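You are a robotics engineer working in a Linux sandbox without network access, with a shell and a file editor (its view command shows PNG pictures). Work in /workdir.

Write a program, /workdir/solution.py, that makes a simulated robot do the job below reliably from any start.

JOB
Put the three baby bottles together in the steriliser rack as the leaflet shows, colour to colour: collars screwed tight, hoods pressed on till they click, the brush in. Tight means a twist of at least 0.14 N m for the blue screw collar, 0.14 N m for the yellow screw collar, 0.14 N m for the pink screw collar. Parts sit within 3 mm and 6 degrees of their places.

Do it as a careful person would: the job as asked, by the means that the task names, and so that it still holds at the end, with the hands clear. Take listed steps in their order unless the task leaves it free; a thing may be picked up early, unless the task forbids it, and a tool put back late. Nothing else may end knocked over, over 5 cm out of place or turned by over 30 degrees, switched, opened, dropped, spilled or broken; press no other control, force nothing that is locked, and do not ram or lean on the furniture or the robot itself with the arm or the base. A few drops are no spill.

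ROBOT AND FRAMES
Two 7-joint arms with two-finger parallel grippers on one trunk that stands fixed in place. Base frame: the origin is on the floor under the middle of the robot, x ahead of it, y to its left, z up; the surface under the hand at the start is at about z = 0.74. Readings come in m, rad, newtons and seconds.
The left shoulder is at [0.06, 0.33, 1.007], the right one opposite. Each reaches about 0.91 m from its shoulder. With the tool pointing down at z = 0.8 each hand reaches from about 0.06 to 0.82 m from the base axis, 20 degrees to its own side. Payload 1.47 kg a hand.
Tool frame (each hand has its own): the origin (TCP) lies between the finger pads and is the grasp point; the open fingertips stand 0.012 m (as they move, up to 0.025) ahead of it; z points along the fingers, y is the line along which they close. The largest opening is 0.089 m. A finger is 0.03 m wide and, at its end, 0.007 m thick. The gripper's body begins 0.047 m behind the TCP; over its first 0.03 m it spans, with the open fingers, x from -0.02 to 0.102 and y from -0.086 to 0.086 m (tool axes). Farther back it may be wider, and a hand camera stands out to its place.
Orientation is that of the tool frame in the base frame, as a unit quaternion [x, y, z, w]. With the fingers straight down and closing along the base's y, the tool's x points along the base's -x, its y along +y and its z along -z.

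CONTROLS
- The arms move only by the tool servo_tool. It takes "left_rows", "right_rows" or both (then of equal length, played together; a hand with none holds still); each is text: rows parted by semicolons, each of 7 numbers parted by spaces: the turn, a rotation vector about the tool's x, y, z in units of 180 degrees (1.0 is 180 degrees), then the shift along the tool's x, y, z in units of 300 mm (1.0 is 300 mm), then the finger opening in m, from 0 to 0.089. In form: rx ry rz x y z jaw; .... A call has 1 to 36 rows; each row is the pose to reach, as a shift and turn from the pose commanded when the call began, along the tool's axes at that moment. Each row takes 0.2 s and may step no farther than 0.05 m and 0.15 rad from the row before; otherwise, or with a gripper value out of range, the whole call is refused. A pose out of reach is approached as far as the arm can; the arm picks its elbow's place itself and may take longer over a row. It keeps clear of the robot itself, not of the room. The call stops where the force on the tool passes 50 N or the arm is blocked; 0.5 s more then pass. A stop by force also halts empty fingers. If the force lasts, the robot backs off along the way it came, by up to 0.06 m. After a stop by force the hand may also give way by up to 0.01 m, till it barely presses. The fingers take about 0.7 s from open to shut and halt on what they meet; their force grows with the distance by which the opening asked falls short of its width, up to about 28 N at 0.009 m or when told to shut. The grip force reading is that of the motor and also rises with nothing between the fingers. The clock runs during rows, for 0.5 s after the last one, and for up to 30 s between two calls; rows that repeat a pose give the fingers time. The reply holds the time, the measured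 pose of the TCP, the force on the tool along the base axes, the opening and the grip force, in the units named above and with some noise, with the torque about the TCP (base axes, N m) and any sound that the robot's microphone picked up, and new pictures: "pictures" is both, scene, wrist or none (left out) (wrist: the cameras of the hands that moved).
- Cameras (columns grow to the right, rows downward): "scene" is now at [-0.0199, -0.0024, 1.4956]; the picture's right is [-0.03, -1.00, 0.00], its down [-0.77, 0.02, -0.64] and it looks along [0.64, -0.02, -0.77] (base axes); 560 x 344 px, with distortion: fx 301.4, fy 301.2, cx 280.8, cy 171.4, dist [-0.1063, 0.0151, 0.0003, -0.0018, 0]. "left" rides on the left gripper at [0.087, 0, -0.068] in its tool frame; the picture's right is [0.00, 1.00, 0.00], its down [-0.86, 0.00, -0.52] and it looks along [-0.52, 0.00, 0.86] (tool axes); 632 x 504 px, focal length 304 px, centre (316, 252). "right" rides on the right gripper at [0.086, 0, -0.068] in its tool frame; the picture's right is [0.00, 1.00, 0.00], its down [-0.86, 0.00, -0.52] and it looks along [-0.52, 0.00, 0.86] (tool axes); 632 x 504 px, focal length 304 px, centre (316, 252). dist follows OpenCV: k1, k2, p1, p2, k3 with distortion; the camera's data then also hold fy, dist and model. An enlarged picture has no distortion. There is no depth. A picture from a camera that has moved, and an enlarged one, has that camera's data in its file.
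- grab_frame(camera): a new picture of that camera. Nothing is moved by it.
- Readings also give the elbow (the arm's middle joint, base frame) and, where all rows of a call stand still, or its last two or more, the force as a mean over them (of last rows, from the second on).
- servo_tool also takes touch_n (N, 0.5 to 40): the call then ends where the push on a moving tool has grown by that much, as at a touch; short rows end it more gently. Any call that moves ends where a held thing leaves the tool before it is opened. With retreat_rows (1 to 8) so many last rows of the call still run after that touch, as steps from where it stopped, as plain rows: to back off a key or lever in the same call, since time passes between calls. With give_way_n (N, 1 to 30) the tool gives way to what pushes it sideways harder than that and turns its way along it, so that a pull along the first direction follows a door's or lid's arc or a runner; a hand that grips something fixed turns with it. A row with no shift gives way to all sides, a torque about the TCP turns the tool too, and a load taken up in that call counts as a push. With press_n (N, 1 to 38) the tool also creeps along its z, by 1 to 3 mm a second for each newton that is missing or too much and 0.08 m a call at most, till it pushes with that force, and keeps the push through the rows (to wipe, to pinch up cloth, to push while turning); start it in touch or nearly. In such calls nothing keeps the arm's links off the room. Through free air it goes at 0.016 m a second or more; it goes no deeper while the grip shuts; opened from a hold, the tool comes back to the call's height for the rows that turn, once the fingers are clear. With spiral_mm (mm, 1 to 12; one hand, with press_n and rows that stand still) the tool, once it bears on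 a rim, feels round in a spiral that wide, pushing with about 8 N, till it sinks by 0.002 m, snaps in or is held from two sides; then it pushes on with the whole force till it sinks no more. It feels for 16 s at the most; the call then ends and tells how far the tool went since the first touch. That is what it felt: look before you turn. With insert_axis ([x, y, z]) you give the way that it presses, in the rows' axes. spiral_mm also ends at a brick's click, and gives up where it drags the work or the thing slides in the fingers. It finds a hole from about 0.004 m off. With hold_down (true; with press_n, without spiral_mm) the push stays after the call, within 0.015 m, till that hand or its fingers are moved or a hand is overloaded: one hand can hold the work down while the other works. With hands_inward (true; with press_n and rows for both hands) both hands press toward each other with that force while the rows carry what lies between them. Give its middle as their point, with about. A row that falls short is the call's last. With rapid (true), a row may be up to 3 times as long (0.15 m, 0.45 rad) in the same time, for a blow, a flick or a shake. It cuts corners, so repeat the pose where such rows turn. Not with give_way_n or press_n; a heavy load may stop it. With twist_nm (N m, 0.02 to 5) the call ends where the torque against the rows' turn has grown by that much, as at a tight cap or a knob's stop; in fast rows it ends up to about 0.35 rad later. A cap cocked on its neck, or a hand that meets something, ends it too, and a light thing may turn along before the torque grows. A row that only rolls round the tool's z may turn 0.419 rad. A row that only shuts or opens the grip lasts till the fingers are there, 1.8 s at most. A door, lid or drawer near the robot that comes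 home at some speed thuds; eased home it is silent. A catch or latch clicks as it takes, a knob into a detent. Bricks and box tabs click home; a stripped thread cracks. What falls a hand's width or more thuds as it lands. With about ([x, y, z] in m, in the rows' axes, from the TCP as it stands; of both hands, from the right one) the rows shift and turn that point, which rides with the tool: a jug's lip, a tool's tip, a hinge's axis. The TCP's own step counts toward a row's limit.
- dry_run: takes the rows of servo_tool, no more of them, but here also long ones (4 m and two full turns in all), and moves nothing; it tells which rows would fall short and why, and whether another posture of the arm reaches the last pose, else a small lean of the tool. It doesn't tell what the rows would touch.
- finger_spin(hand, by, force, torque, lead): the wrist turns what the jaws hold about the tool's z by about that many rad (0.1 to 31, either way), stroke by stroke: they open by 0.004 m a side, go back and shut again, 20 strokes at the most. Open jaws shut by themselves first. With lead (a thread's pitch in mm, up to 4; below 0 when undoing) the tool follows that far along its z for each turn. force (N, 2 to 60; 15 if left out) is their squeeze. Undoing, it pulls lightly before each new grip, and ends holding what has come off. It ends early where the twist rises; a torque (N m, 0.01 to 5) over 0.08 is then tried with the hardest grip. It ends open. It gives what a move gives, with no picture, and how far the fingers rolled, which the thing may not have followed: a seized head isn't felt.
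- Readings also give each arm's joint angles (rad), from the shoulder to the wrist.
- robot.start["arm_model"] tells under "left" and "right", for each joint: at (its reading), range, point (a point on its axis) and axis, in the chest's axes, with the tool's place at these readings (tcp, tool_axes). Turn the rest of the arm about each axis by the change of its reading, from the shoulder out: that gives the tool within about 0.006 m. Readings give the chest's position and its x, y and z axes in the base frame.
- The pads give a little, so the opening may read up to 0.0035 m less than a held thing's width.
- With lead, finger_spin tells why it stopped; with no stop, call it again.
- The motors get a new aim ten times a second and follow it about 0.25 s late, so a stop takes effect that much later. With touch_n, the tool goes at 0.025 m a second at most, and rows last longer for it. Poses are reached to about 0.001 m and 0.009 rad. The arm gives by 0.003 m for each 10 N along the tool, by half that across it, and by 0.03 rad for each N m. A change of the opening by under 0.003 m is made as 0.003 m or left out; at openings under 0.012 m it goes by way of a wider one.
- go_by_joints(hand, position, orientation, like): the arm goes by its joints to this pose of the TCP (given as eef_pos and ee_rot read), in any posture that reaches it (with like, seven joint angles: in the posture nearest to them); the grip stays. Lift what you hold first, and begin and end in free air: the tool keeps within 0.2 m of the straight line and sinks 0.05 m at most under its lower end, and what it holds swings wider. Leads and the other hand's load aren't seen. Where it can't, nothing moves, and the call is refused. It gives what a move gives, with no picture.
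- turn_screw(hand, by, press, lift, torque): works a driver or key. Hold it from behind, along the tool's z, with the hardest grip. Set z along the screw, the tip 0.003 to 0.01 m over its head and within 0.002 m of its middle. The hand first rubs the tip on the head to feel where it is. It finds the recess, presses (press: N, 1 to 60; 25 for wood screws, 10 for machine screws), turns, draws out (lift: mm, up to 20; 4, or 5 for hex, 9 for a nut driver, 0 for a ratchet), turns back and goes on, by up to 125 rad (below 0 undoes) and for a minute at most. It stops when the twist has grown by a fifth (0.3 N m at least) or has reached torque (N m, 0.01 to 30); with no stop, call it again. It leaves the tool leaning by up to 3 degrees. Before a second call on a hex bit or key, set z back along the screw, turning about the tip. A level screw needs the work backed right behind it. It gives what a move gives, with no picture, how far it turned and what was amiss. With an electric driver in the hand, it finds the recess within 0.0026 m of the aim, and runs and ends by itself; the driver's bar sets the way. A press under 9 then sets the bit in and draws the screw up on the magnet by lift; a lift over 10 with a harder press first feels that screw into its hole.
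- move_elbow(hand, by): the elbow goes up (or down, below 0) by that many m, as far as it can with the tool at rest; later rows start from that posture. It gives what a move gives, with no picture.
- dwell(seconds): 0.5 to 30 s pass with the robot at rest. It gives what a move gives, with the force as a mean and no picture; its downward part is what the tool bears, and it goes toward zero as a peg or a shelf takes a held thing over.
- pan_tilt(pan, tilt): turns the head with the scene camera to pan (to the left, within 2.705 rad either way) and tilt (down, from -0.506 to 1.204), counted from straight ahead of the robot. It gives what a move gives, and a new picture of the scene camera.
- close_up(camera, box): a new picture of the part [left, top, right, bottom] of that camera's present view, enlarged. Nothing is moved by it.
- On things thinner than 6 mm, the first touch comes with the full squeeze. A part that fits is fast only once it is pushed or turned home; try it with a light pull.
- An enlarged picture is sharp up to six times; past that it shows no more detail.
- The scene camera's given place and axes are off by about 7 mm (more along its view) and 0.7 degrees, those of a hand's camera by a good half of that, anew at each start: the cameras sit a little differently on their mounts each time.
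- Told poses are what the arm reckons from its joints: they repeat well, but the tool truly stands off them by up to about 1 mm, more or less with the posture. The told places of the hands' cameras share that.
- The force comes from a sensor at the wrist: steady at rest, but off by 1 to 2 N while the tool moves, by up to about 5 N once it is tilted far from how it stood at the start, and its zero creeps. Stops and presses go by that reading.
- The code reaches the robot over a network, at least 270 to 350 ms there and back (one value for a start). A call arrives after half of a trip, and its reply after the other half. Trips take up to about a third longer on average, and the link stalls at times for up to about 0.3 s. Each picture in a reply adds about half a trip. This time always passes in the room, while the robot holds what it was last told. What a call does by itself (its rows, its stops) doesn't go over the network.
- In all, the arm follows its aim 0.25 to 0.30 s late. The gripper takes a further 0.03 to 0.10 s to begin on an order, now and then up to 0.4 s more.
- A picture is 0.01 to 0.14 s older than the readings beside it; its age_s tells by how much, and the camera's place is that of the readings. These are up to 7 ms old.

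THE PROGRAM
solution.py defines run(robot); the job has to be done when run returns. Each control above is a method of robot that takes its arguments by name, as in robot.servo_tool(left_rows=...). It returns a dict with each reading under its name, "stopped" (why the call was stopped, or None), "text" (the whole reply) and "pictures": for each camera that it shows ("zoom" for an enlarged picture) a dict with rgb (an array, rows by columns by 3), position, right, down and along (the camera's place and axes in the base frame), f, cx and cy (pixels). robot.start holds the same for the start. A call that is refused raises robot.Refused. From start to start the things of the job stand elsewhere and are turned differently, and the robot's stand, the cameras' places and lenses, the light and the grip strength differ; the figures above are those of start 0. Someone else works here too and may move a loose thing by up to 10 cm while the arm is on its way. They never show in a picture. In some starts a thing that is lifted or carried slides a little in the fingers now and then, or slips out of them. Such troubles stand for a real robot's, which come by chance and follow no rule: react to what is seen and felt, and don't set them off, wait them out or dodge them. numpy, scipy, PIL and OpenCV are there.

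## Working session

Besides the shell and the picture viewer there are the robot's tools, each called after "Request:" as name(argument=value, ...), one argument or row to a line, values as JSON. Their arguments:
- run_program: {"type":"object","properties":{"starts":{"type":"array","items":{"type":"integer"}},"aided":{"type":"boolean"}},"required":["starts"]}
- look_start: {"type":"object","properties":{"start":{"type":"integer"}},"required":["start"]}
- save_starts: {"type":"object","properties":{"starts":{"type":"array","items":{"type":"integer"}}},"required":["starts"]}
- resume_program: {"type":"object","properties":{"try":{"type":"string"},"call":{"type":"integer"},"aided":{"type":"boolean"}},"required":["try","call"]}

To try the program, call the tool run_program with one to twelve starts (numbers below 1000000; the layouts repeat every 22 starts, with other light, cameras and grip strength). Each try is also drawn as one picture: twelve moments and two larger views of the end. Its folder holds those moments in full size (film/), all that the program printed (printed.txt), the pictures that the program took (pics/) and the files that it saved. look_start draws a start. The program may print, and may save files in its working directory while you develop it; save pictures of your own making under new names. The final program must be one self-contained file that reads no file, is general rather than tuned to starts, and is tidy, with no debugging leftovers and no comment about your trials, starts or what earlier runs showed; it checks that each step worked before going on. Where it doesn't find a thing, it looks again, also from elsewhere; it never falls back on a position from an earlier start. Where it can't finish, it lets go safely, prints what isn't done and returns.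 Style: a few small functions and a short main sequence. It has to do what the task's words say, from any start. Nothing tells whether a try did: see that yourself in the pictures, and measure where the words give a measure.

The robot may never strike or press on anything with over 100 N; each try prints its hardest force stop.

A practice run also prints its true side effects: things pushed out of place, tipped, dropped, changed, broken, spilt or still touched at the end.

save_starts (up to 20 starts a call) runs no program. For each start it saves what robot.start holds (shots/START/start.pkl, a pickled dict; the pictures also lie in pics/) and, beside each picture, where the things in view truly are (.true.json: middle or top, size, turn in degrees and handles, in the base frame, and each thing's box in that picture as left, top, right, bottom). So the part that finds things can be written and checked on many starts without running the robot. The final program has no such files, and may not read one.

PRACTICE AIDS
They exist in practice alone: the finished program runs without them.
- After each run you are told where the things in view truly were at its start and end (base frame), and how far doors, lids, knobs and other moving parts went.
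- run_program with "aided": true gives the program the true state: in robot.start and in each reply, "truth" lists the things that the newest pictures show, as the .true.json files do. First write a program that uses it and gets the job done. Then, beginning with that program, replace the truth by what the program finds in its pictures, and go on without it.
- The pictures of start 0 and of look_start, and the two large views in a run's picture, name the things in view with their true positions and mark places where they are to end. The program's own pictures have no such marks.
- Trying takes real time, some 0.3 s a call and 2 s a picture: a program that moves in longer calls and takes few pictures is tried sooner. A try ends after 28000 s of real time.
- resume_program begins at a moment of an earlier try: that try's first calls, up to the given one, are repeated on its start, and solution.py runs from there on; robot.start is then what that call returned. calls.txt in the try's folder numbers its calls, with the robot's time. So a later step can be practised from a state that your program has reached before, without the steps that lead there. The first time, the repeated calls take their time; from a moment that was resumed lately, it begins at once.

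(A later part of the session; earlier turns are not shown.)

```bash
cd /workdir && cat src/e_plan.py
```

```text
# ---------------------------------------------------------------- planning

# Where each kind can be gripped, in mm: the width there, the height on its axis, how far the fingertips pass that
# point and how far a slanted finger keeps toward the top; then a cost for the less secure places.
HOLDS = {'brush': [(22, 92, 14, 0, 0), (16, 55, 10, 0, .3)],
         'bottle': [(55, 72, 15, 0, 0), (40, 105, 7, 0, .8), (55, 25, 12, 0, .3)],
         'vent': [(40, 60.5, 8, 0, 0), (40, 60.5, 8, 10, .1), (40, 60.5, 5.5, 0, .3), (40, 60.5, 5.5, 10, .5),
                  (40, 60.5, 5.5, -10, .5), (17, 72.5, 6, 11, .8)],
         'teat': [(30, 14, 5, 11, 0), (11, 37, 5, 0, 1)],
         'collar': [(52, 13, 9, 0, 0), (52, 16, 6, 0, .3), (52, 7, 6, 0, .6)],
         'hood': [(49, 15, 10, 0, 0), (49, 19, 6, 0, .3)]}
STEADYING, TURNING, PRESSING = [(55, height, 12, 0, 0) for height in (58, 68)], [(52, 13, 9, 0, 0)], [(0, 43, 0, 0, 0)]
# The last stretch over which a part is twisted as it goes into its seat.
TWISTS = {'brush': .022, 'bottle': .033, 'collar': .018, 'hood': .013}
GAP, TILT, SPINS, SLANTS = .005, 1.75, np.arange(24) * np.pi / 12, np.r_[0:181:15, 97]
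Grasp = namedtuple('Grasp', 'pose width cost')
Way = namedtuple('Way', 'cost hand grasp tool joints')
NO_WAY = Way(np.inf, None, None, None, None)


def clearance(tools, boxes, obstacles):
    """For each tool pose, the distance from the boxes to the nearest of the balls, up to 3 cm."""
    least = np.full(len(tools), .03)
    obstacles = obstacles[norm(obstacles[:, :3] - tools[:, :3, 3].mean(0), axis=1) < .45 + np.ptp(tools[:, :3, 3], axis=0).sum() / 2]
    local, reach = (obstacles[:, :3] - tools[:, None, :3, 3]) @ tools[:, :3, :3], obstacles[:, 3:] + .03
    i, j = np.nonzero(((local > boxes[:, 0].min(0) - reach) & (local < boxes[:, 1].max(0) + reach)).all(2))
    out = np.maximum(boxes[:, 0] - local[i, j, None], local[i, j, None] - boxes[:, 1])
    np.minimum.at(least, i, (norm(np.maximum(out, 0), axis=2) + np.minimum(out.max(2), 0)).min(1) - obstacles[j, 3])
    return least


def sweep(width, gap):
    """The space that the gripper needs to come up to a part and close on it."""
    return gripper_boxes(width, gap) - [[0, 0, .08], [0, 0, 0]]


def hover(tool):
    return moved(backed(tool, .08), UP * .04)


def cloud(parts):
    return balls(np.vstack([np.zeros((0, 3))] + [part.points for part in parts]), 0)


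def grasps(part, holds=None, slants=SLANTS):
    """The tool poses in the part's frame that close on it at the holds, slanted from its axis by so many degrees."""
    found, own = [], cloud([part.at(np.eye(4))])
    for (*lengths, cost), slant, flip in itertools.product(holds or HOLDS[part.kind], slants, (0, np.pi)):
        width, height, depth, aside = np.divide(lengths, 1000)
        pose = pointing(UP * height, 0, slant) @ frame(p=[aside * np.sin(np.radians(slant)), 0, depth - fingertip(width)])
        if (slant % 180 or not flip) and clearance(spun(pose, flip)[None], sweep(width, 0), own)[0] > -.0015:
            blind = norm((spun(pose, flip) @ CAMERA)[:2, 3]) < .06
            found.append(Grasp(spun(pose, flip), width, cost + .4 * blind))
    return found


def surroundings(scene, things):
    """Balls that stand for the things, the leaflet, the edges of the board and the rack, and the robot's trunk."""
    rims = [carry(pose, wireframe([np.array([[*-half, -.001], [*half, 0]])], .012))
            for pose, half in ((scene.board, BOARD), (scene.rack @ frame(p=X * .022), PLATE))]
    return np.vstack([cloud(things), balls(np.vstack(rims), 0), balls(scene.leaflet, .008),
                      balls(np.linspace(UP * .7, UP * 1.6, 15), .06)])


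def room(scene, tools, boxes, obstacles):
    """The clearance of the boxes at each tool pose from the obstacles, the ground and the wall."""
    points = corners(boxes) @ tools[:, :3, :3].transpose(0, 2, 1) + tools[:, None, :3, 3]
    least = np.minimum(points[..., 2] - scene.ground(points), WALL - carry(inv(scene.board), points)[..., 1]).min(1)
    if (above := least > -.005).any():
        least[above] = np.minimum(least[above], clearance(tools[above], boxes, obstacles))
    return least


def elbow_room(scene, hand, joints, obstacles):
    """The clearance of the arm in each posture from the obstacles, the ground and the wall."""
    links = hand.links(joints)
    centres = links[..., :3]
    gaps = np.minimum(centres[..., 2] - scene.ground(centres, .04), WALL - carry(inv(scene.board), centres)[..., 1])
    for radius in np.unique(obstacles[:, 3]):
        tree = KDTree(obstacles[obstacles[:, 3] == radius, :3])
        gaps = np.minimum(gaps, tree.query(centres, distance_upper_bound=.3)[0] - radius)
    return (gaps - links[..., 3]).min(1)


def effort(scene, hand, tools, obstacles):
    """The postures for the tool poses and the strain of coming to them from above; infinite where the arm cannot."""
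    joints, strains = hand.solve(tools)
    above, reached = hand.approach(np.array([hover(tool) for tool in tools]), joints)
    clear = np.minimum(*(elbow_room(scene, hand, each, obstacles) for each in (joints, above))) > 0
    return joints, np.where(reached & clear & (np.abs(above - joints).max(1) < .8), np.maximum(strains, strain(above)), np.inf)


def ways(scene, hand, part, options, beside=None, twisting=False, apart=-.002):
    """For each grasp and each spin about the part's axis, the way for the hand to hold the part where it is.

    Ways that are blocked or out of reach cost infinity; a hand that carries the part already is allowed a little more.
    beside is the other arm's body, if that isn't at rest. apart is how far the fingers keep from the part's stack.
    """
    own, rest = scene.things(part)
    if beside is None:
        beside = hand.other.body(hand.other.rest, hand.other.posture(hand.other.rest), WIDE) + [0, 0, 0, .04]
    obstacles, own = np.vstack([surroundings(scene, rest), beside]), cloud(own)
    pose = part.pose if np.sin(lean(part.pose)) < .1 else stance(part.pose[:3, 3], lean(part.pose), np.arctan2(*part.pose[1::-1, 2]))
    tools = np.array([spun(pose, spin) for spin in SPINS]) @ np.array([grasp.pose for grasp in options])[:, None]
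    rooms = np.array([np.minimum(room(scene, row, boxes, obstacles), 3 * (clearance(row, boxes, own) - apart))
                      for row, boxes in zip(tools, (sweep(grasp.width, GAP) for grasp in options))])
    if twisting:
        rooms = np.min([np.roll(rooms, shift, 1) for shift in (-1, 0, 1)], 0)
    tilts = np.pi - lean(tools)
    costs, joints = np.full(rooms.shape, np.inf), np.zeros((*rooms.shape, 7))
    free = (rooms > .001 - .004 * bool(hand.held)) & (tilts < TILT + .2 * bool(hand.held))
    if free.any():
        joints[free], costs[free] = effort(scene, hand, tools[free], obstacles)
    costs += tilts ** 2 + 2 * np.clip(1 - rooms / .012, 0, 1) ** 2 + [[grasp.cost] for grasp in options]
    costs += .08 * np.abs(joints - hand.joints).max(-1)
    costs += sum(norm((tools - tool) * [1, 1, 1, 10], axis=(2, 3)) < .5 for tool in scene.tried)
    return [[Way(cost, hand, grasp, *way) for cost, *way in zip(*row)] for grasp, *row in zip(options, costs, tools, joints)]


def cheapest(options):
    """The way or plan that costs least."""
    return min(options, key=lambda option: option[0], default=NO_WAY)


def placings(scene, hand, goal, options):
    """For each grasp, the best way to hold a part at the goal."""
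    return [cheapest(row) for row in ways(scene, hand, goal, options, twisting=goal.kind in TWISTS and goal.flat)]


def plan_move(scene, rig, part, goal):
    """The best way to take the part so that the same grasp can hold it at the goal, at the cost of both."""
    options, plans = grasps(part), []
    for hand in rig.hands:
        takes = [take for take in map(cheapest, ways(scene, hand, part, options, apart=.001)) if take.cost < np.inf]
        puts = placings(scene.without([part]), hand, goal, [take.grasp for take in takes]) if takes else []
        plans += [take._replace(cost=take.cost + put.cost) for take, put in zip(takes, puts)]
    return cheapest(plans)


def resting_places(scene, part):
    """The part on free places away from the rack: upright if it can stand, or lying with its top toward the robot."""
    places = carry(scene.board, list(itertools.product((-.24, -.08, .02), (-.32, -.24, .24, .32), [0])))
    places = [place for place in sorted(places, key=lambda place: norm(place - part.middle))
              if all(norm((place - thing.middle)[:2]) > .1 for thing in scene.things(part)[1])]
    lying = min((rest[0] for rest in RESTS[part.kind]), key=lambda tilt: abs(tilt - 90))
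    attitudes = [(0, 0)] * (part.kind != 'vent') + [(lying, heading) for heading in (180, 120, 240, 60, 300)]
    for attitude, place in itertools.product(attitudes, places[:3]):
        goal = part.at(stance(place, *np.radians(attitude)) @ frame(p=-UP * part.shape.height / 2))
        yield goal.at(moved(goal.pose, -UP * scene.gap(goal)))


def plan_shift(scene, rig, part, seat=None):
    """A way to take the part and a place to lay it down; given a seat, one from which it can be taken there."""
    if min(cheapest(sum(ways(scene, hand, part, grasps(part)), [])).cost for hand in rig.hands) < np.inf:
        for goal in resting_places(scene, part):
            way = plan_move(scene, rig, part, goal)
            if way.cost < np.inf and (not seat or plan_move(scene.without([part]), rig, goal, seat).cost < np.inf):
                return way, goal
    return NO_WAY, None


def hindrance(scene, plan, places, spare=None):
    """A loose part near the places, other than the spare one, that keeps plan(scene) from finding a way, or None."""
    near = sorted(scene.without([spare]).loose, key=lambda part: norm(part.middle - places, axis=1).min())[:4]
    return next((part for n, part in enumerate(near, 1) if plan(scene.without(near[:n]))[0] < np.inf), None)


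def plan_screwing(scene, rig, slot):
    """The way to steady the bottle, the way to grip its collar with the other hand, and the angle of a stroke."""
    bottle, collar, plans = scene.seat('bottle', slot), scene.seat('collar', slot), []
    for holder in rig.hands:
        rows = ways(scene, holder, bottle, grasps(bottle, STEADYING, (56, 64, 72, 80)))
        for hold in (way for row in rows for way in sorted(row, key=lambda way: way.cost)[:2] if way.cost < np.inf):
            beside = holder.body(hold.tool, hold.joints, hold.grasp.width)
            turns = ways(scene, holder.other, collar, grasps(collar, TURNING, [0]), beside)[0]
            for start, count in itertools.product(range(len(SPINS)), (3, 4, 5, 6, 7)):
                cost = hold.cost + max(turns[start - i].cost for i in range(count + 1)) + 16 / count
                plans.append((cost, hold, turns[start], SPINS[count]))
    return cheapest([*plans, (np.inf, None, None, 0)])


def lifted(hand, pose, level):
    """The pose raised to the level, and drawn toward the shoulder by as much as that would stretch the arm."""
    wrist, rise = backed(pose, WRIST)[:3, 3] - hand.shoulder, max(level - pose[2, 3], 0)
    radius = np.sqrt(max(norm(wrist) - rise / 4, .64) ** 2 - (wrist[2] + rise) ** 2)
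    return moved(pose, [*wrist[:2] * min(radius / norm(wrist[:2]) - 1, 0), rise])


def swing_room(scene, hand, start, end, obstacles):
    """The room to spare in a swing of the joints, which must also pass over every loose part wherever it may be."""
    joints = np.linspace(start, end, 19)
    path, boxes = hand.forward(joints)[0], hand.boxes()
    points, chord = path[:, :3, 3], np.linspace(*path[[0, -1], :3, 3], 19)
    return min((path[:, 2, :3] @ corners(boxes).T + points[:, 2:]).min() - scene.canopy(),
               room(scene, path, boxes, obstacles).min(), elbow_room(scene, hand, joints, obstacles).min() + .01,
               points[:, 2].min() - chord[:, 2].min() + .06, .2 - norm(points - chord, axis=1).max())


def plan_swings(scene, hand, goal, posture):
    """Poses and postures from over the hand to over the goal: the fewest and lowest that leave room to spare."""
    other, plans = hand.other, []
    obstacles = np.vstack([surroundings(scene, scene.things()[1]), other.body(other.pose, other.joints, other.width)])
    lowest = min(hand.aim[2, 3], goal[2, 3])
    for count, level in itertools.product((2, 3, 4), np.arange(lowest, max(lowest + .01, 1.15), .025)):
        ends = np.array([lifted(hand, pose, level) for pose in (hand.aim, goal)])
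        seeds = np.linspace(*hand.approach(ends, np.array([hand.joints, posture]))[0], count)
        poses = hand.forward(seeds)[0]
        poses[:, :3, 3], poses[[0, -1]] = np.linspace(*ends[:, :3, 3], count), ends
        postures, reached = hand.approach(poses, seeds)
        if reached[1:].all():
            spare = min(swing_room(scene, hand, *leg, obstacles) for leg in zip(postures, postures[1:]))
            plans.append((spare, poses, postures))
            if spare > .02:
                break
    if not plans:
        raise Trouble(f'the {hand.name} arm finds no way')
    return best(plans)[0][1:]
```

```bash
cd /workdir && cat src/f_steps.py; cat src/spy.py
```

```text
# ---------------------------------------------------------------- moving and looking

TOUCH = 6  # the force that ends a guarded move
# Where the left and the right hand look from in a survey: x, y, z, yaw and pitch.
STATIONS = [((.55, .24, 1.03, -90, 0), (.55, -.14, 1.03, 90, 0)), ((.62, .45, 1., 0, 30), (.58, -.06, 1., 0, 30)),
            ((.6, .18, 1., 0, 30), (.63, -.34, 1., 0, 30)), ((.56, .08, 1.07, 0, 5), (.55, -.36, 1.03, 0, 10)),
            ((.46, .36, 1., 0, 10), (.46, -.24, 1., 0, 10))]
SHIFTS = np.array([[0, 0, 0], [-.04, .04, .03], [.02, -.05, .05], [-.08, 0, .08]])


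def survey(scene, rig, attempt, views=()):
    """Looks the table over with both hands, from other places at each attempt."""
    views, shift = list(views), SHIFTS[attempt % len(SHIFTS)]
    for hand in rig.hands:
        hand.jaw = WIDE
    for station in STATIONS:
        goals = [pointing(place[:3] + shift, *place[3:]) for place in station]
        rig.play({hand: hand.beeline(goal) for hand, goal in zip(rig.hands, goals)}, look=True)
        views += [hand.view() for hand in rig.hands]
    if not scene.update(views):
        raise Trouble('the rack is not to be seen')
    for hand in rig.hands:
        hand.rest[1, 3] = np.clip(scene.board[1, 3] + .41 * hand.side, -.52, .52)


def travel(scene, hand, goal, posture, look=False):
    """Takes the hand over all that stands between to the goal, in a posture like the given one.

    Where the arm will not go by its joints, as with some loads, the tool is led along the same path.
    """
    if not close(hand.aim, goal, .08, .2):
        poses, postures = plan_swings(scene, hand, goal, posture)
        if not close(hand.aim, poses[0], .001, .01):
            hand.move(poses[0])
        by_joints = True
        for start, end, pose in zip(postures, postures[1:], poses[1:]):
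            if not (by_joints := by_joints and hand.swing(pose, end)):
                hand.move(*hand.route(start, end, pose))
    if look or not close(hand.aim, goal, .002, .02):
        hand.move(goal, look=look)
    if not close(hand.pose, goal, .01, .08):
        raise Trouble(f'the {hand.name} hand falls short')


def park(scene, hand):
    if not close(hand.aim, hand.rest, .02, .2):
        travel(scene, hand, hand.rest, hand.posture(hand.rest))


def creep(hand, *goals, look=False):
    """Moves slowly where nothing should be touched."""
    if hand.move(*goals, look=look, touch_n=TOUCH):
        raise Trouble(f'something is in the way of the {hand.name} hand')


def view_of(scene, hand):
    """The hand's newest picture, with all that may hide something in it."""
    view = hand.view().among(scene.things()[1], hand.pose[:3, 3])
    view.screens.append((hand.other.pose, gripper_boxes(hand.other.width)))
    if hand.held:
        view.things.append(hand.held.at(view.tool @ hand.held.pose))
    return view


def sight(parts, views, doubt, unseen=0):
    """The motion that takes the parts to where the views show them; the last view must not speak against it.

    unseen is the agreement that counts if next to nothing of them is in sight.
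    """
    motion = track(parts, views, doubt)[1]
    found = [part.at(motion @ part.pose) for part in parts]
    if min(agreement(found, views, unseen), agreement(found, views[-1:], 1)) < LIKELY:
        raise Trouble(f'the {parts[0].name} is not where it was')
    return motion


def measure(hand, doubt=HELD):
    """Finds how the carried part sits in the fingers, which squash it if it is soft, and whether it has slipped."""
    view, squash = hand.view(), hand.width / hand.span
    if squash < .5:
        hand.held = None
        raise Trouble(f'the {hand.origin.name} has slipped out')
    shaped = view.tool @ np.diag([1, squash if hand.held.kind in SOFT else 1, 1, 1])
    guesses = [(LIKELY, hand.held.pose), (agreement([hand.held.at(shaped @ hand.held.pose)], [view]), hand.held.pose)]
    for each, tilt, penalty in (doubt, 0, 0), (SLIPPED, 0, .05), (SLIPPED, -.2, .06), (SLIPPED, .2, .06):
        pose = frame(turn(Y * tilt)) @ hand.held.pose
        score, motion = track([hand.held.at(shaped @ pose)], [view], each, view.tool)
        guesses.append((score - penalty, inv(view.tool) @ motion @ view.tool @ pose))
    hand.held = hand.held.at(best(guesses)[0][1])


# ---------------------------------------------------------------- taking and putting

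# How far over their seats these parts may stop when held by their wide ends; they drop in when let go.
SHORT = {'vent': .02, 'teat': .017}
NUDGES = .0015 * np.array([0 * X, X, -X, Y, -Y])


def reach(scene, way, part, doubt):
    """Brings the fingers to the part, steering by two looks at it, and returns the part as it was seen."""
    hand, grasp, views = way.hand, inv(part.pose) @ way.tool, []
    scene.tried.append(way.tool)
    hand.span, hand.jaw = way.grasp.width, way.grasp.width and way.grasp.width + 2 * GAP
    above, aside = hover(way.tool), way.tool[:3, 1] * .085
    aside *= np.sign(aside @ (hand.shoulder - above[:3, 3])) * part.end_on((above @ CAMERA)[:3, 3])
    travel(scene, hand, moved(above, aside), way.joints, look=True)
    views.append(view_of(scene, hand))
    part = part.at(sight([part], views, doubt) @ part.pose)
    if aside.any():
        hand.move(hover(part.pose @ grasp))
    hand.engaged = True
    creep(hand, backed(part.pose @ grasp, .045), look=True)
    views.append(view_of(scene, hand))
    part = scene.settled(part.at(sight([part], views, doubt) @ part.pose), views[-1].eye)
    if hand.move(backed(part.pose @ grasp, .04), part.pose @ grasp, touch_n=TOUCH):
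        if not close(hand.pose, part.pose @ grasp, .005, .1):
            raise Trouble(f'the fingers cannot get at the {part.name}')
        hand.move(backed(hand.aim, .002))
    return part


def grab(scene, way, part, doubt):
    """Closes the fingers on the part and returns it in the tool frame."""
    hand, part = way.hand, reach(scene, way, part, doubt)
    hand.grip(0)
    if not .6 * hand.span < hand.width < hand.span + .004:
        raise Trouble(f'the fingers missed the {part.name}')
    return part.at(inv(hand.pose) @ part.pose)


def draw_back(hand):
    """Takes the fingers out along their length and up, ending with a picture."""
    hand.held, hand.engaged = None, False
    hand.move(backed(hand.aim, .02), backed(hand.aim, .05), hover(hand.aim), stride=.025, look=True)


def let_go(hand):
    hand.grip(min(max(hand.span, hand.width) + 2 * GAP, WIDE))
    draw_back(hand)


def take(scene, way, part):
    hand = way.hand
    park(scene, hand.other)
    hand.held, hand.origin = grab(scene, way, part, STANDING if part.flat else RESTING), part
    scene.loose = [other for other in scene.loose if other is not part]
    hand.move(moved(hand.aim, UP * .05), stride=.02, look=True)
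    measure(hand, HELD if part.flat else SLIPPED)


def holding(scene, hand, goal):
    """The best way to hold the carried part at the goal."""
    options = [Grasp(inv(spun(hand.held.pose, spin)), hand.span, 0) for spin in SPINS[:6] / 6]
    return feasible(cheapest(placings(scene, hand, goal, options)), goal)


def aligned(tool, held, goal):
    """The tool pose nearest to this one that brings the carried part onto the goal's axis and foot."""
    axes = (tool @ held.pose)[:3, :3]
    return frame(turn(np.cross(axes[:, 2], goal[:3, 2])) @ axes, goal[:3, 3]) @ inv(held.pose)


def line_up(scene, way, seat, slot, rise):
    """Steers the carried part to just over the stack by two looks, and returns the tool pose for the seat."""
    hand, tool, views = way.hand, way.tool, []
    travel(scene, hand, moved(backed(tool, .045), UP * (rise + .03)), way.joints, look=True)
    for last in (False, True):
        measure(hand)
        views.append(view_of(scene, hand))
        scene.move_rack(sight(scene.landmarks(), views, STACKED, unseen=1))
        tool = aligned(tool, hand.held, scene.seat(seat.kind, slot).pose)
        creep(hand, moved(tool, UP * rise), look=not last)
    return tool


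def sink(hand, tool, twist):
    """Lowers the carried part till it bears, twisting to and fro over the last stretch; tells how far short it stops."""
    goal, heights = tool @ hand.held.pose, np.arange(twist, -.0041, -.0015) if twist else [-.004]
    swings = itertools.cycle(np.array([0, 1, 2, 1, 0, -1, -2, -1]) * (.135 if twist else 0))
    hand.move(*[moved(spun(goal, swing), UP * height) @ inv(hand.held.pose) for height, swing in zip(heights, swings)], touch_n=TOUCH)
    return (hand.pose - tool)[2, 3]


def put(scene, hand, kind, slot):
    """Sets the carried part into its seat and lets go."""
    seat = scene.seat(kind, slot)
    way = holding(scene, hand, seat)
    scene.tried.append(way.tool)
    rise = max(part.top for part in scene.stack(slot)) - seat.pose[2, 3] + .01
    short = SHORT.get(kind, .004) if hand.span > .02 else .004
    for nudge in NUDGES:
        tool = line_up(scene, way, seat, slot, rise)
        if sink(hand, moved(tool, nudge), TWISTS.get(kind, 0)) < short:
            scene.done.add((kind, slot))
            return let_go(hand)
        hand.move(moved(hand.aim, UP * (rise - (hand.aim - tool)[2, 3])), stride=.01)
    raise Trouble(f'the {seat.name} does not go in')


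def set_down(scene, hand, goal):
    """Lowers the carried part onto the table at the goal, or else on a free place, and lets go."""
    for goal in itertools.chain([] if scene.slot_under(goal.middle) else [goal], resting_places(scene, goal)):
        with contextlib.suppress(Trouble):
            way = holding(scene, hand, goal)
            travel(scene, hand, moved(way.tool, UP * .05), way.joints)
            break
    if hand.held:
        hand.move(moved(hand.aim, -UP * (scene.gap(hand.held.at(hand.aim @ hand.held.pose)) + .004)), touch_n=TOUCH)
        scene.loose.append(hand.held.at(hand.pose @ hand.held.pose))
    let_go(hand)


def shift(scene, rig, part, seat=None):
    """Moves a loose part to a free place, from where it can be taken to the seat if one is given; the job starts anew."""
    way, goal = plan_shift(scene, rig, part, seat)
    take(scene, feasible(way, part), part)
    set_down(scene, way.hand, goal)
    raise Trouble(f'the {part.name} had to be moved first')


def inspect(scene, hand, kind, slot):
    """Checks in the hand's newest picture that the job just done has left its part in place."""
    scene.check_stack(slot, [view_of(scene, hand)])
    if (kind, slot) not in scene.done:
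        raise Trouble('the part does not sit in its place')


def feasible(way, part):
    if way.cost == np.inf:
        raise Trouble(f'there is no way to handle the {part.name}')
    return way


# ---------------------------------------------------------------- the steps of the leaflet

TIGHT, MOST_TURNS = .22, 3.5  # the twist aimed at in N m, and more turns than a collar ever needs


def assemble(scene, rig, kind, slot):
    """Brings a loose part to its seat. If no one grasp will do, a part in the way or the part itself is moved first."""
    seat, snaps = scene.seat(kind, slot), rig.snaps
    parts = [part for part in scene.loose if part.name == seat.name]
    parts = [part for part in parts if scene.slot_under(part.middle) == slot] or parts
    if not parts:
        raise Trouble(f'no {seat.name} is to be seen')
    way, part = min(((plan_move(scene, rig, part, seat), part) for part in parts), key=lambda plan: plan[0].cost)
    if way.cost == np.inf:
        other = hindrance(scene, lambda scene: plan_move(scene, rig, part, seat), [part.middle, seat.middle], part)
        shift(scene, rig, *([other] if other else [part, seat]))
    hand = way.hand
    take(scene, way, part)
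    put(scene, hand, kind, slot)
    if kind == 'hood' and rig.snaps > snaps:
        scene.done.add(('pressing', slot))
    inspect(scene, hand, kind, slot)


def threaded(tool, angle):
    """The pose of a tool that points down, once it has turned with a collar by the angle."""
    return moved(spun(tool, angle), -UP * PITCH * angle / (2 * np.pi))


def stroke(hand, angle):
    """Grips the collar and turns it by the angle at most; tells whether it got tight.

    A stop by twist turns the tool back a little, so the turn goes on in short plain steps once the collar resists.
    """
    start, zero, twist, careful = hand.aim, hand.read('moment')[2], 0, 0
    hand.grip(0)
    if abs(hand.width - hand.span) > .004:
        raise Trouble('the fingers missed the collar')
    while twist < TIGHT and (left := angle - rotvec(inv(start) @ hand.aim)[2]) > .03:
        if careful or twist > .06:
            hand.move(threaded(hand.aim, .07))
            twist, careful = hand.read('moment')[2] - zero, max(careful - 1, 0)
        else:
            careful = 2 * hand.move(threaded(hand.aim, left), swing=.13, twist_nm=.08)
    return twist >= TIGHT


def screw(scene, rig, slot):
    """Tightens a collar stroke by stroke while the other hand steadies the bottle."""
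    bottle, collar = scene.seat('bottle', slot), scene.seat('collar', slot)
    cost, hold, way, angle = plan_screwing(scene, rig, slot)
    if cost == np.inf and (other := hindrance(scene, lambda scene: plan_screwing(scene, rig, slot), [bottle.middle - X * .1])):
        shift(scene, rig, other)
    hand = feasible(way if cost < np.inf else NO_WAY, collar).hand
    park(scene, hand)
    grab(scene, hold, bottle, STACKED)
    reach(scene, way, collar, STACKED)
    start = hand.aim
    for turned in np.arange(angle, MOST_TURNS * 2 * np.pi, angle):
        if stroke(hand, angle):
            break
        hand.grip(hand.span + 2 * GAP)
        hand.move(moved(start, -UP * min(THREAD, PITCH * turned / (2 * np.pi))))
    else:
        raise Trouble(f'the {collar.name} does not get tight')
    scene.done.add(('screwing', slot))
    let_go(hand)
    inspect(scene, hand, 'screwing', slot)
    park(scene, hand)
    let_go(hold.hand)


def press(scene, rig, slot):
    """Pushes a hood down with the shut fingers till it is heard to snap on."""
    hood, snaps = scene.seat('hood', slot), rig.snaps
    way = feasible(cheapest(way for hand in rig.hands for way in ways(scene, hand, hood, grasps(hood, PRESSING, [0]))[0]), hood)
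    park(scene, way.hand.other)
    reach(scene, way, hood, STACKED)
    for force in (24, 32):
        if rig.snaps == snaps:
            way.hand.move(way.hand.aim, wait=14, press_n=force)
    draw_back(way.hand)
    if rig.snaps == snaps:
        raise Trouble(f'the {hood.name} does not click')
    scene.done.add(('pressing', slot))
    inspect(scene, way.hand, 'pressing', slot)


def withdraw(scene, rig):
    """Frees both hands, the empty and the upper one first, and parks them."""
    for hand in sorted(rig.hands, key=lambda hand: (bool(hand.held), -hand.aim[2, 3])):
        if hand.held:
            set_down(scene, hand, hand.origin)
        elif hand.engaged:
            let_go(hand)
        park(scene, hand)


def next_job(scene, failures):
    """The job to do now: of the leaflet's first unfinished step, the one that has failed least."""
    left = [job for job in JOBS if job not in scene.done]
    return min((job for job in left if job[0] == left[0][0]), key=failures.count, default=None)


def perform(scene, rig, kind, slot):
    if kind == 'screwing':
        screw(scene, rig, slot)
    elif kind == 'pressing':
        press(scene, rig, slot)
    else:
        assemble(scene, rig, kind, slot)


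def run(robot):
    """Does the jobs in turn. The table is surveyed at first, after each trouble, and at last to check the work."""
    rig, scene, failures = Rig(robot), Scene(), []
    views = [hand.view() for hand in rig.hands]
    for attempt in range(20):
        job = next_job(scene, failures)
        if failures.count(job) == 5:
            break
        try:
            if scene.rack is not None:
                withdraw(scene, rig)
            survey(scene, rig, attempt, [] if attempt else views)
            if not next_job(scene, failures):
                break
            while job := next_job(scene, failures):
                perform(scene, rig, *job)
                scene.tried.clear()
        except Trouble as trouble:
            print(f'{job}: {trouble}')
            failures.append(job)
    if scene.rack is not None:
        with contextlib.suppress(Trouble):
            withdraw(scene, rig)
    print('Not done:', ', '.join(f'{kind} ({slot})' for kind, slot in JOBS if (kind, slot) not in scene.done) or 'nothing')


# ================= development only
import glob, os, pickle, time, traceback
np.set_printoptions(precision=4, suppress=True, linewidth=200)
class Spy:
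    def __init__(s, robot):
        s.r, s.n, s.start, s.Refused, s.last, s.truth = robot, 0, robot.start, robot.Refused, robot.start, {}
        s.log = open('trace.txt', 'w'); s.t0 = time.time()
    def __getattr__(s, name):
        def f(**k):
            try: r = getattr(s.r, name)(**k)
            except s.Refused as e:
                s.log.write(f"    REFUSED {name} { {a: np.round(b, 3).tolist() for a, b in k.items() if a in ('position', 'orientation', 'like')} } {str(e)[:400]}\n"); raise
            s.n += 1; s.last = r
            extra = ' | '.join(l for l in r['text'].split('\n') if 'joints allow' not in l and not l.startswith(('left_', 'right_', 'clock', 'chest', 'head', 'truth')))
            hs = [h for h in ('left', 'right') if h + '_rows' in k or k.get('hand') == h]
            a = {x: (v.count(';') + 1 if x.endswith('rows') else v) for x, v in k.items() if x not in ('position', 'orientation', 'like') and v != 'none'}
            if 'like' in k and np.abs(np.subtract(k['like'], r[k['hand'] + '_joint angles'])).max() > .5: extra += f" OFFPOSTURE like={np.round(k['like'], 2).tolist()}"
            s.log.write(f"#{s.n} t={r['clock']} real={time.time()-s.t0:.0f} {name[:5]} {a} " + ' '.join(f"p={r[h+'_eef_pos']} F={r[h+'_ft_force']} M={r[h+'_moment']} w={r[h+'_grip_width']} g={r[h+'_finger_force']} q={np.round(r[h+'_joint angles'],2).tolist()}" for h in hs) + f" {extra[:260]}\n"); s.log.flush()
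            return r
        return f
SPY = None; RESUME = None; FITS = 0; STOP = globals().get('STOP')
def say(*a):
    SPY.log.write('    ' + ' '.join(map(str, a)) + '\n'); SPY.log.flush()
_View = View.__init__
def _view(self, picture, tcp, width, mount, gains):
    _View(self, picture, tcp, width, mount, gains)
    os.makedirs('v', exist_ok=True); self.file = os.path.abspath(f"v/{SPY.n:04d}_{int(abs(tcp[1])*1e4)}.pkl")
    self.truth = SPY.last.get('truth')
    pickle.dump(({**picture, 'rgb': cv2.imencode('.png', picture['rgb'])[1]}, tcp, width, mount, gains, self.truth), open(self.file, 'wb'))
View.__init__ = _view
KINDS = {'bottle': 'bottle', 'collar': 'collar', 'hood': 'hood', 'tube': 'vent', 'teat': 'teat', 'brush': 'brush'}
def versus(part, truth):
    T = [t for t in truth or [] if KINDS.get(t['name'].split()[-1]) == part.kind]
    if not T: return ''
    t = min(T, key=lambda t: norm(part.middle - t['centre']))
    return f"err={np.round((part.middle - t['centre'])*1000,1)} tilt {np.degrees(lean(part.pose)):.1f}/{t.get('tilt')}"
_track = track
def track(parts, views, doubt, about=None):
    global FITS
    score, motion = _track(parts, views, doubt, about); FITS += 1; p = parts[len(parts) // 2]; q = p.at(motion @ p.pose)
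    pickle.dump(([tuple(x) for x in parts], [(v.file, v.screens, [tuple(t) for t in v.things]) for v in views], doubt, about, motion, score), open(f'v/fit{FITS:03d}.pkl', 'wb'))
    SPY.log.write(f"      fit{FITS} {'held ' if about is not None else ''}{p.name} n={len(views)} was={agreement(parts, views):.2f} score={score:.2f} d={np.round((q.middle-p.middle)*1000,1)} rot={np.degrees(norm(np.cross(p.pose[:3,2],q.pose[:3,2]))):.1f} {versus(q, views[-1].truth) if views else ''}\n")
    return score, motion
_Rig = Rig.__init__
def _rig(self, robot):
    if RESUME is None: return _Rig(self, robot)
    class R: start = RESUME['start']
    _Rig(self, R); self.robot, self.state = robot, robot.start
    for h, d in zip(self.hands, RESUME['hands']): h.__dict__.update(d)
Rig.__init__ = _rig
_survey = survey; _perform = perform; _run = run; _withdraw = withdraw
def survey(scene, rig, attempt, *a):
    global RESUME
    if attempt > globals().get('MOST', 99) and len(scene.done) < len(JOBS): raise SystemExit
    if RESUME is not None and not RESUME.get('used'):
        RESUME['used'] = True; scene.board, scene.rack, scene.leaflet, scene.done, L = RESUME['scene']; scene.loose = [Part(*p) for p in L]
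        for hand in rig.hands: hand.rest[1, 3] = np.clip(scene.board[1, 3] + .41 * hand.side, -.52, .52)
        return
    _survey(scene, rig, attempt, *a)
    say(f'survey #{SPY.n} rack', scene.rack[:3, 3], len(scene.loose), 'loose;', len(scene.done), 'done')
    for p in scene.loose: SPY.log.write(f'      {p.name} {p.middle} tilt {np.degrees(lean(p.pose)):.0f}\n')
def perform(scene, rig, kind, slot):
    pickle.dump(dict(start=RESUME['start'] if RESUME else SPY.start, n=SPY.n, clock=rig.state['clock'], pos=rig.state['left_eef_pos'] + rig.state['right_eef_pos'],
                     scene=(scene.board, scene.rack, scene.leaflet, set(scene.done), [tuple(p) for p in scene.loose]),
                     hands=[dict(aim=h.aim, jaw=h.jaw, span=h.span, engaged=h.engaged) for h in rig.hands]), open(f'ck_{SPY.n:04d}.pkl', 'wb'))
    if STOP and kind == STOP: raise SystemExit
    say(f"== {kind} {slot} #{SPY.n} t={rig.state['clock']} real={time.time()-SPY.t0:.0f}")
    try: _perform(scene, rig, kind, slot)
    except Trouble as t:
        SPY.log.write(f'    TROUBLE {t}\n' + ''.join(traceback.format_tb(t.__traceback__)[-3:])); raise
_feasible = feasible
def feasible(way, part):
    w = _feasible(way, part)
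    SPY.log.write(f'      way {w.hand.name} cost={w.cost:.1f} w={w.grasp.width:.3f} slant={180-np.degrees(lean(w.grasp.pose)):.0f} tilt={180-np.degrees(lean(w.tool)):.0f} p={w.tool[:3,3]} q={np.round(w.joints,2)}\n')
    return w
def run(robot):
    global SPY, RESUME
    SPY = Spy(robot)
    if robot.start['clock'] > 1:
        s = robot.start
        for f in sorted(glob.glob('/workdir/runs/*/ck_*.pkl'), key=os.path.getmtime)[::-1]:
            c = pickle.load(open(f, 'rb'))
            if abs(c['clock'] - s['clock']) < .5 and np.abs(np.subtract(c['pos'], s['left_eef_pos'] + s['right_eef_pos'])).max() < .002: RESUME = c; break
        SPY.n = RESUME['n']; print('resumed', f)
        s['pictures'] = {**RESUME['start']['pictures'], **(s.get('pictures') or {})}
    try: _run(SPY)
    except SystemExit: pass
    print(f'real {time.time()-SPY.t0:.0f} s, sim {SPY.last["clock"]} s')
```

```bash
cd /workdir && src/build dev "MOST=8"
```

```text
1572 lines
```

Request:
run_program(
  starts=[12,23,32,30,24,25,26,27],
  aided=true,
)

```text
start 12: the program ran to its end; ended at 1354 s after 456 calls; force stops 0; side effects: none; picture: runs/045_start12/film.png
truly, at the start (base frame, m): blue baby bottle middle [0.658, -0.278, 0.808], turned -125.0 degrees; vent tube middle [0.462, 0.312, 0.766], turned 172.0 degrees; rubber teat middle [0.606, 0.263, 0.773], turned -84.0 degrees; yellow baby bottle middle [0.704, -0.017, 0.808], turned 179.0 degrees; vent tube middle [0.471, 0.155, 0.766], turned -6.0 degrees; rubber teat middle [0.753, 0.052, 0.773], turned 13.0 degrees; pink baby bottle middle [0.736, -0.431, 0.808], turned -49.0 degrees; vent tube middle [0.749, 0.314, 0.766], turned -162.0 degrees; rubber teat middle [0.6, 0.396, 0.752], turned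 177.0 degrees; teat brush middle [0.675, -0.204, 0.808], turned 165.0 degrees; blue screw collar middle [0.622, -0.391, 0.766], turned -101.0 degrees; blue bottle hood middle [0.586, 0.166, 0.773], turned -85.0 degrees; yellow screw collar middle [0.444, -0.228, 0.762], turned 168.0 degrees; yellow bottle hood middle [0.466, -0.441, 0.77], turned -106.0 degrees; pink screw collar middle [0.45, -0.311, 0.764], turned 142.0 degrees; pink bottle hood middle [0.739, 0.187, 0.773], turned -151.0 degrees
truly, at the end (base frame, m): blue baby bottle middle [0.544, 0.05, 0.816], turned -86.0 degrees; yellow baby bottle middle [0.543, -0.046, 0.816], turned 157.0 degrees; vent tube middle [0.544, 0.05, 0.851], turned 44.0 degrees; pink baby bottle middle [0.543, -0.14, 0.816], turned -9.0 degrees; teat brush middle [0.605, -0.093, 0.816], turned -180.0 degrees; blue screw collar middle [0.544, 0.05, 0.874], turned -69.0 degrees; blue bottle hood middle [0.544, 0.05, 0.904], turned -92.0 degrees; yellow screw collar middle [0.543, -0.046, 0.874], turned -96.0 degrees; yellow bottle hood middle [0.543, -0.046, 0.904], turned -57.0 degrees; pink screw collar middle [0.543, -0.14, 0.874], turned 143.0 degrees; pink bottle hood middle [0.543, -0.14, 0.904], turned -178.0 degrees
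('screwing', 'pink'): the part does not sit in its place
Not done: nothing
real 1870 s, sim 1354.0 s

start 23: the program ran to its end; ended at 1218 s after 410 calls; force stops 0; side effects: none; picture: runs/045_start23/film.png
truly, at the start (base frame, m): blue baby bottle middle [0.681, -0.312, 0.808], turned 89.0 degrees; vent tube middle [0.553, 0.405, 0.766], turned -168.0 degrees; rubber teat middle [0.793, 0.352, 0.768], turned 4.0 degrees; yellow baby bottle middle [0.677, 0.178, 0.808], turned -173.0 degrees; vent tube middle [0.672, 0.414, 0.766], turned -51.0 degrees; rubber teat middle [0.414, 0.332, 0.752], turned -103.0 degrees; pink baby bottle middle [0.69, -0.046, 0.808], turned 170.0 degrees; vent tube middle [0.452, 0.02, 0.777], turned -169.0 degrees; rubber teat middle [0.626, 0.263, 0.773], turned -25.0 degrees; teat brush middle [0.823, -0.209, 0.796], turned 30.0 degrees; blue screw collar middle [0.501, -0.137, 0.766], turned 119.0 degrees; blue bottle hood middle [0.683, 0.042, 0.773], turned -148.0 degrees; yellow screw collar middle [0.464, -0.347, 0.762], turned -77.0 degrees; yellow bottle hood middle [0.614, -0.298, 0.773], turned -88.0 degrees; pink screw collar middle [0.616, -0.222, 0.766], turned 178.0 degrees; pink bottle hood middle [0.763, 0.434, 0.773], turned 176.0 degrees
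truly, at the end (base frame, m): blue baby bottle middle [0.544, 0.147, 0.816], turned 139.0 degrees; vent tube middle [0.543, 0.148, 0.851], turned 129.0 degrees; yellow baby bottle middle [0.544, 0.052, 0.816], turned 165.0 degrees; pink baby bottle middle [0.544, -0.043, 0.816], turned 170.0 degrees; teat brush middle [0.605, 0.006, 0.816], turned 55.0 degrees; blue screw collar middle [0.544, 0.147, 0.874], turned 148.0 degrees; blue bottle hood middle [0.544, 0.147, 0.904], turned -130.0 degrees; yellow screw collar middle [0.544, 0.052, 0.874], turned 24.0 degrees; yellow bottle hood middle [0.544, 0.052, 0.904], turned -43.0 degrees; pink screw collar middle [0.544, -0.043, 0.874], turned -179.0 degrees; pink bottle hood middle [0.544, -0.043, 0.904], turned 128.0 degrees
Not done: nothing
real 1671 s, sim 1217.4 s

start 32: the program ran to its end; ended at 1347 s after 440 calls; force stops 0; side effects: none; picture: runs/045_start32/film.png
truly, at the start (base frame, m): blue baby bottle middle [0.694, -0.259, 0.808], turned 109.0 degrees; vent tube middle [0.454, 0.131, 0.76], turned 31.0 degrees; rubber teat middle [0.442, 0.414, 0.767], turned 177.0 degrees; yellow baby bottle middle [0.613, 0.26, 0.808], turned -117.0 degrees; vent tube middle [0.774, 0.392, 0.76], turned -128.0 degrees; rubber teat middle [0.677, 0.04, 0.773], turned 3.0 degrees; pink baby bottle middle [0.875, -0.226, 0.768], turned -88.0 degrees; vent tube middle [0.445, 0.223, 0.759], turned 104.0 degrees; rubber teat middle [0.733, 0.08, 0.773], turned 176.0 degrees; teat brush middle [0.735, -0.059, 0.808], turned 35.0 degrees; blue screw collar middle [0.502, -0.165, 0.766], turned 179.0 degrees; blue bottle hood middle [0.683, 0.446, 0.773], turned 128.0 degrees;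 yellow screw collar middle [0.619, -0.32, 0.766], turned 92.0 degrees; yellow bottle hood middle [0.481, -0.289, 0.773], turned 40.0 degrees; pink screw collar middle [0.596, -0.224, 0.766], turned -24.0 degrees; pink bottle hood middle [0.468, 0.259, 0.773], turned 18.0 degrees
truly, at the end (base frame, m): blue baby bottle middle [0.544, 0.149, 0.816], turned 149.0 degrees; vent tube middle [0.545, 0.148, 0.851], turned 75.0 degrees; yellow baby bottle middle [0.545, 0.054, 0.816], turned -156.0 degrees; pink baby bottle middle [0.544, -0.041, 0.816], turned -72.0 degrees; teat brush middle [0.606, 0.007, 0.816], turned 60.0 degrees; blue screw collar middle [0.544, 0.149, 0.874], turned -155.0 degrees; blue bottle hood middle [0.544, 0.149, 0.904], turned 101.0 degrees; yellow screw collar middle [0.545, 0.054, 0.874], turned 139.0 degrees; yellow bottle hood middle [0.545, 0.054, 0.904], turned 87.0 degrees; pink screw collar middle [0.544, -0.041, 0.874], turned -1.0 degrees; pink bottle hood middle [0.544, -0.041, 0.904], turned 3.0 degrees
('bottle', 'pink'): the pink bottle had to be moved first
('teat', 'blue'): the teat is not where it was
Not done: nothing
real 1752 s, sim 1347.1 s

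start 30: the program ran to its end; ended at 1216 s after 417 calls; force stops 0; side effects: none; picture: runs/045_start30/film.png
truly, at the start (base frame, m): blue baby bottle middle [0.745, -0.152, 0.808], turned -18.0 degrees; vent tube middle [0.452, 0.393, 0.754], turned -119.0 degrees; rubber teat middle [0.676, 0.32, 0.773], turned -75.0 degrees; yellow baby bottle middle [0.678, 0.246, 0.808], turned 156.0 degrees; vent tube middle [0.745, 0.371, 0.766], turned -122.0 degrees; rubber teat middle [0.713, 0.119, 0.773], turned 9.0 degrees; pink baby bottle middle [0.758, -0.375, 0.808], turned 26.0 degrees; rubber teat middle [0.515, -0.033, 0.773], turned -88.0 degrees; teat brush middle [0.822, -0.241, 0.808], turned 100.0 degrees; blue screw collar middle [0.5, -0.256, 0.764], turned -72.0 degrees; blue bottle hood middle [0.789, 0.158, 0.773], turned 117.0 degrees; yellow screw collar middle [0.629, -0.369, 0.766], turned -121.0 degrees; yellow bottle hood middle [0.661, -0.246, 0.773], turned 24.0 degrees; pink screw collar middle [0.784, -0.023, 0.766], turned -146.0 degrees; pink bottle hood middle [0.573, 0.314, 0.773], turned -80.0 degrees; steriliser rack middle [0.615, 0.003, 0.77], turned -90.0 degrees
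truly, at the end (base frame, m): blue baby bottle middle [0.595, 0.099, 0.816], turned 9.0 degrees; yellow baby bottle middle [0.595, 0.004, 0.816], turned 132.0 degrees; pink baby bottle middle [0.594, -0.091, 0.816], turned 49.0 degrees; vent tube middle [0.595, 0.099, 0.851], turned -46.0 degrees; teat brush middle [0.656, -0.044, 0.816], turned 128.0 degrees; blue screw collar middle [0.595, 0.099, 0.874], turned -27.0 degrees; blue bottle hood middle [0.595, 0.099, 0.904], turned 118.0 degrees; yellow screw collar middle [0.595, 0.004, 0.874], turned -84.0 degrees; yellow bottle hood middle [0.595, 0.004, 0.904], turned 51.0 degrees; pink screw collar middle [0.594, -0.091, 0.874], turned -59.0 degrees; pink bottle hood middle [0.594, -0.091, 0.904], turned -133.0 degrees
('hood', 'pink'): the pink hood is not where it was
Not done: nothing
real 1679 s, sim 1215.8 s

start 24: the program ran to its end; ended at 1353 s after 439 calls; force stops 0; side effects: none; picture: runs/045_start24/film.png
truly, at the start (base frame, m): blue baby bottle middle [0.689, -0.193, 0.808], turned -36.0 degrees; vent tube middle [0.649, 0.195, 0.766], turned -152.0 degrees; rubber teat middle [0.733, 0.28, 0.773], turned -160.0 degrees; yellow baby bottle middle [0.723, 0.193, 0.808], turned -90.0 degrees; vent tube middle [0.673, 0.339, 0.766], turned -145.0 degrees; rubber teat middle [0.439, 0.337, 0.767], turned -26.0 degrees; pink baby bottle middle [0.712, -0.37, 0.808], turned -145.0 degrees; vent tube middle [0.609, 0.409, 0.777], turned -6.0 degrees; rubber teat middle [0.722, -0.012, 0.773], turned 123.0 degrees; teat brush middle [0.757, -0.099, 0.808], turned -32.0 degrees; blue screw collar middle [0.446, -0.248, 0.763], turned -90.0 degrees; blue bottle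 hood middle [0.723, 0.093, 0.773], turned 90.0 degrees; yellow screw collar middle [0.463, -0.162, 0.766], turned 94.0 degrees; yellow bottle hood middle [0.443, -0.364, 0.769], turned 23.0 degrees; pink screw collar middle [0.443, -0.023, 0.762], turned -105.0 degrees; pink bottle hood middle [0.789, 0.356, 0.77], turned 171.0 degrees
truly, at the end (base frame, m): blue baby bottle middle [0.544, 0.097, 0.816], turned -16.0 degrees; vent tube middle [0.544, 0.098, 0.851], turned 128.0 degrees; yellow baby bottle middle [0.544, 0.003, 0.816], turned -121.0 degrees; pink baby bottle middle [0.544, -0.092, 0.816], turned -110.0 degrees; teat brush middle [0.606, -0.044, 0.816], turned -11.0 degrees; blue screw collar middle [0.544, 0.097, 0.874], turned 22.0 degrees; blue bottle hood middle [0.544, 0.097, 0.904], turned 102.0 degrees; yellow screw collar middle [0.544, 0.003, 0.874], turned 100.0 degrees; yellow bottle hood middle [0.544, 0.003, 0.904], turned 119.0 degrees; pink screw collar middle [0.544, -0.092, 0.874], turned -116.0 degrees; pink bottle hood middle [0.544, -0.092, 0.904], turned -103.0 degrees
('vent', 'yellow'): the part does not sit in its place
Not done: nothing
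real 1807 s, sim 1352.4 s

start 25: the program ran to its end; ended at 1234 s after 417 calls; force stops 0; side effects: none; picture: runs/045_start25/film.png
truly, at the start (base frame, m): blue baby bottle middle [0.741, -0.156, 0.808], turned 77.0 degrees; vent tube middle [0.539, 0.443, 0.759], turned -166.0 degrees; rubber teat middle [0.638, 0.422, 0.773], turned -146.0 degrees; yellow baby bottle middle [0.603, 0.336, 0.808], turned -108.0 degrees; vent tube middle [0.549, 0.256, 0.766], turned 152.0 degrees; rubber teat middle [0.464, 0.214, 0.773], turned 76.0 degrees; pink baby bottle middle [0.751, -0.275, 0.808], turned 178.0 degrees; vent tube middle [0.466, 0.123, 0.759], turned -72.0 degrees; rubber teat middle [0.443, 0.032, 0.768], turned 138.0 degrees; teat brush middle [0.737, -0.333, 0.808], turned 10.0 degrees; blue screw collar middle [0.451, -0.268, 0.765], turned 135.0 degrees; blue bottle hood middle [0.693, 0.167, 0.773], turned -7.0 degrees; yellow screw collar middle [0.467, -0.136, 0.766], turned -54.0 degrees; yellow bottle hood middle [0.745, 0.038, 0.773], turned 117.0 degrees; pink screw collar middle [0.621, -0.233, 0.766], turned -114.0 degrees; pink bottle hood middle [0.72, 0.371, 0.773], turned -10.0 degrees
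truly, at the end (base frame, m): blue baby bottle middle [0.544, 0.148, 0.816], turned 107.0 degrees; yellow baby bottle middle [0.544, 0.053, 0.816], turned -147.0 degrees; pink baby bottle middle [0.544, -0.042, 0.816], turned -154.0 degrees; teat brush middle [0.606, 0.006, 0.816], turned 7.0 degrees; blue screw collar middle [0.544, 0.148, 0.874], turned 150.0 degrees; blue bottle hood middle [0.544, 0.148, 0.904], turned -3.0 degrees; yellow screw collar middle [0.544, 0.053, 0.874], turned -19.0 degrees; yellow bottle hood middle [0.544, 0.053, 0.904], turned 126.0 degrees; pink screw collar middle [0.544, -0.042, 0.874], turned -92.0 degrees; pink bottle hood middle [0.544, -0.042, 0.904], turned -31.0 degrees
('teat', 'yellow'): the teat is not where it was
Not done: nothing
real 1690 s, sim 1234.2 s

start 26: the program ran to its end; ended at 1304 s after 426 calls; force stops 0; side effects: none; picture: runs/045_start26/film.png
truly, at the start (base frame, m): blue baby bottle middle [0.728, -0.152, 0.808], turned 83.0 degrees; vent tube middle [0.538, 0.366, 0.766], turned 66.0 degrees; rubber teat middle [0.647, 0.366, 0.773], turned -4.0 degrees; yellow baby bottle middle [0.77, 0.381, 0.808], turned 27.0 degrees; vent tube middle [0.701, 0.216, 0.766], turned -113.0 degrees; rubber teat middle [0.439, 0.199, 0.767], turned 24.0 degrees; pink baby bottle middle [0.657, -0.302, 0.808], turned 123.0 degrees; vent tube middle [0.736, -0.041, 0.766], turned -128.0 degrees; rubber teat middle [0.465, -0.039, 0.773], turned 18.0 degrees; teat brush middle [0.736, -0.367, 0.808], turned -15.0 degrees; blue screw collar middle [0.539, -0.226, 0.766], turned -157.0 degrees; blue bottle hood middle [0.589, 0.283, 0.773], turned -50.0 degrees; yellow screw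 collar middle [0.571, -0.361, 0.766], turned 23.0 degrees; yellow bottle hood middle [0.613, -0.175, 0.773], turned 93.0 degrees; pink screw collar middle [0.445, -0.234, 0.763], turned 2.0 degrees; pink bottle hood middle [0.691, 0.295, 0.773], turned 11.0 degrees
truly, at the end (base frame, m): blue baby bottle middle [0.545, 0.098, 0.816], turned 112.0 degrees; yellow baby bottle middle [0.545, 0.004, 0.816], turned -28.0 degrees; pink baby bottle middle [0.545, -0.091, 0.816], turned 154.0 degrees; teat brush middle [0.607, -0.043, 0.816], turned 25.0 degrees; blue screw collar middle [0.545, 0.098, 0.874], turned -136.0 degrees; blue bottle hood middle [0.545, 0.098, 0.904], turned -64.0 degrees; yellow screw collar middle [0.545, 0.004, 0.874], turned 63.0 degrees; yellow bottle hood middle [0.545, 0.004, 0.904], turned 133.0 degrees; pink screw collar middle [0.545, -0.091, 0.874], turned 7.0 degrees; pink bottle hood middle [0.545, -0.091, 0.904], turned -23.0 degrees
('teat', 'yellow'): the teat is not where it was
Not done: nothing
real 1757 s, sim 1303.9 s

start 27: the program ran to its end; ended at 1195 s after 403 calls; force stops 0; side effects: none; picture: runs/045_start27/film.png
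truly, at the start (base frame, m): blue baby bottle middle [0.711, -0.199, 0.808], turned 6.0 degrees; vent tube middle [0.53, 0.341, 0.766], turned 96.0 degrees; rubber teat middle [0.557, 0.274, 0.773], turned 3.0 degrees; yellow baby bottle middle [0.754, 0.32, 0.808], turned -170.0 degrees; vent tube middle [0.669, 0.352, 0.76], turned 17.0 degrees; rubber teat middle [0.438, 0.31, 0.767], turned 92.0 degrees; pink baby bottle middle [0.82, -0.32, 0.796], turned -58.0 degrees; vent tube middle [0.463, 0.207, 0.766], turned 4.0 degrees; rubber teat middle [0.606, 0.129, 0.773], turned -1.0 degrees; teat brush middle [0.755, -0.281, 0.808], turned -175.0 degrees; blue screw collar middle [0.554, -0.341, 0.766], turned 175.0 degrees; blue bottle hood middle [0.643, 0.217, 0.773], turned -165.0 degrees; yellow screw collar middle [0.445, -0.379, 0.763], turned -68.0 degrees; yellow bottle hood middle [0.634, -0.406, 0.773], turned 46.0 degrees; pink screw collar middle [0.446, -0.274, 0.763], turned -88.0 degrees; pink bottle hood middle [0.725, 0.065, 0.773], turned 9.0 degrees
truly, at the end (base frame, m): blue baby bottle middle [0.544, 0.049, 0.816], turned 22.0 degrees; yellow baby bottle middle [0.544, -0.047, 0.816], turned 132.0 degrees; pink baby bottle middle [0.544, -0.141, 0.816], turned -54.0 degrees; teat brush middle [0.606, -0.095, 0.816], turned -156.0 degrees; blue screw collar middle [0.544, 0.049, 0.874], turned -137.0 degrees; blue bottle hood middle [0.544, 0.049, 0.904], turned -170.0 degrees; yellow screw collar middle [0.544, -0.047, 0.874], turned 9.0 degrees; yellow bottle hood middle [0.544, -0.047, 0.904], turned 88.0 degrees; pink screw collar middle [0.544, -0.141, 0.874], turned -5.0 degrees; pink bottle hood middle [0.544, -0.141,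 0.904], turned -17.0 degrees
Not done: nothing
real 1686 s, sim 1194.8 s
```

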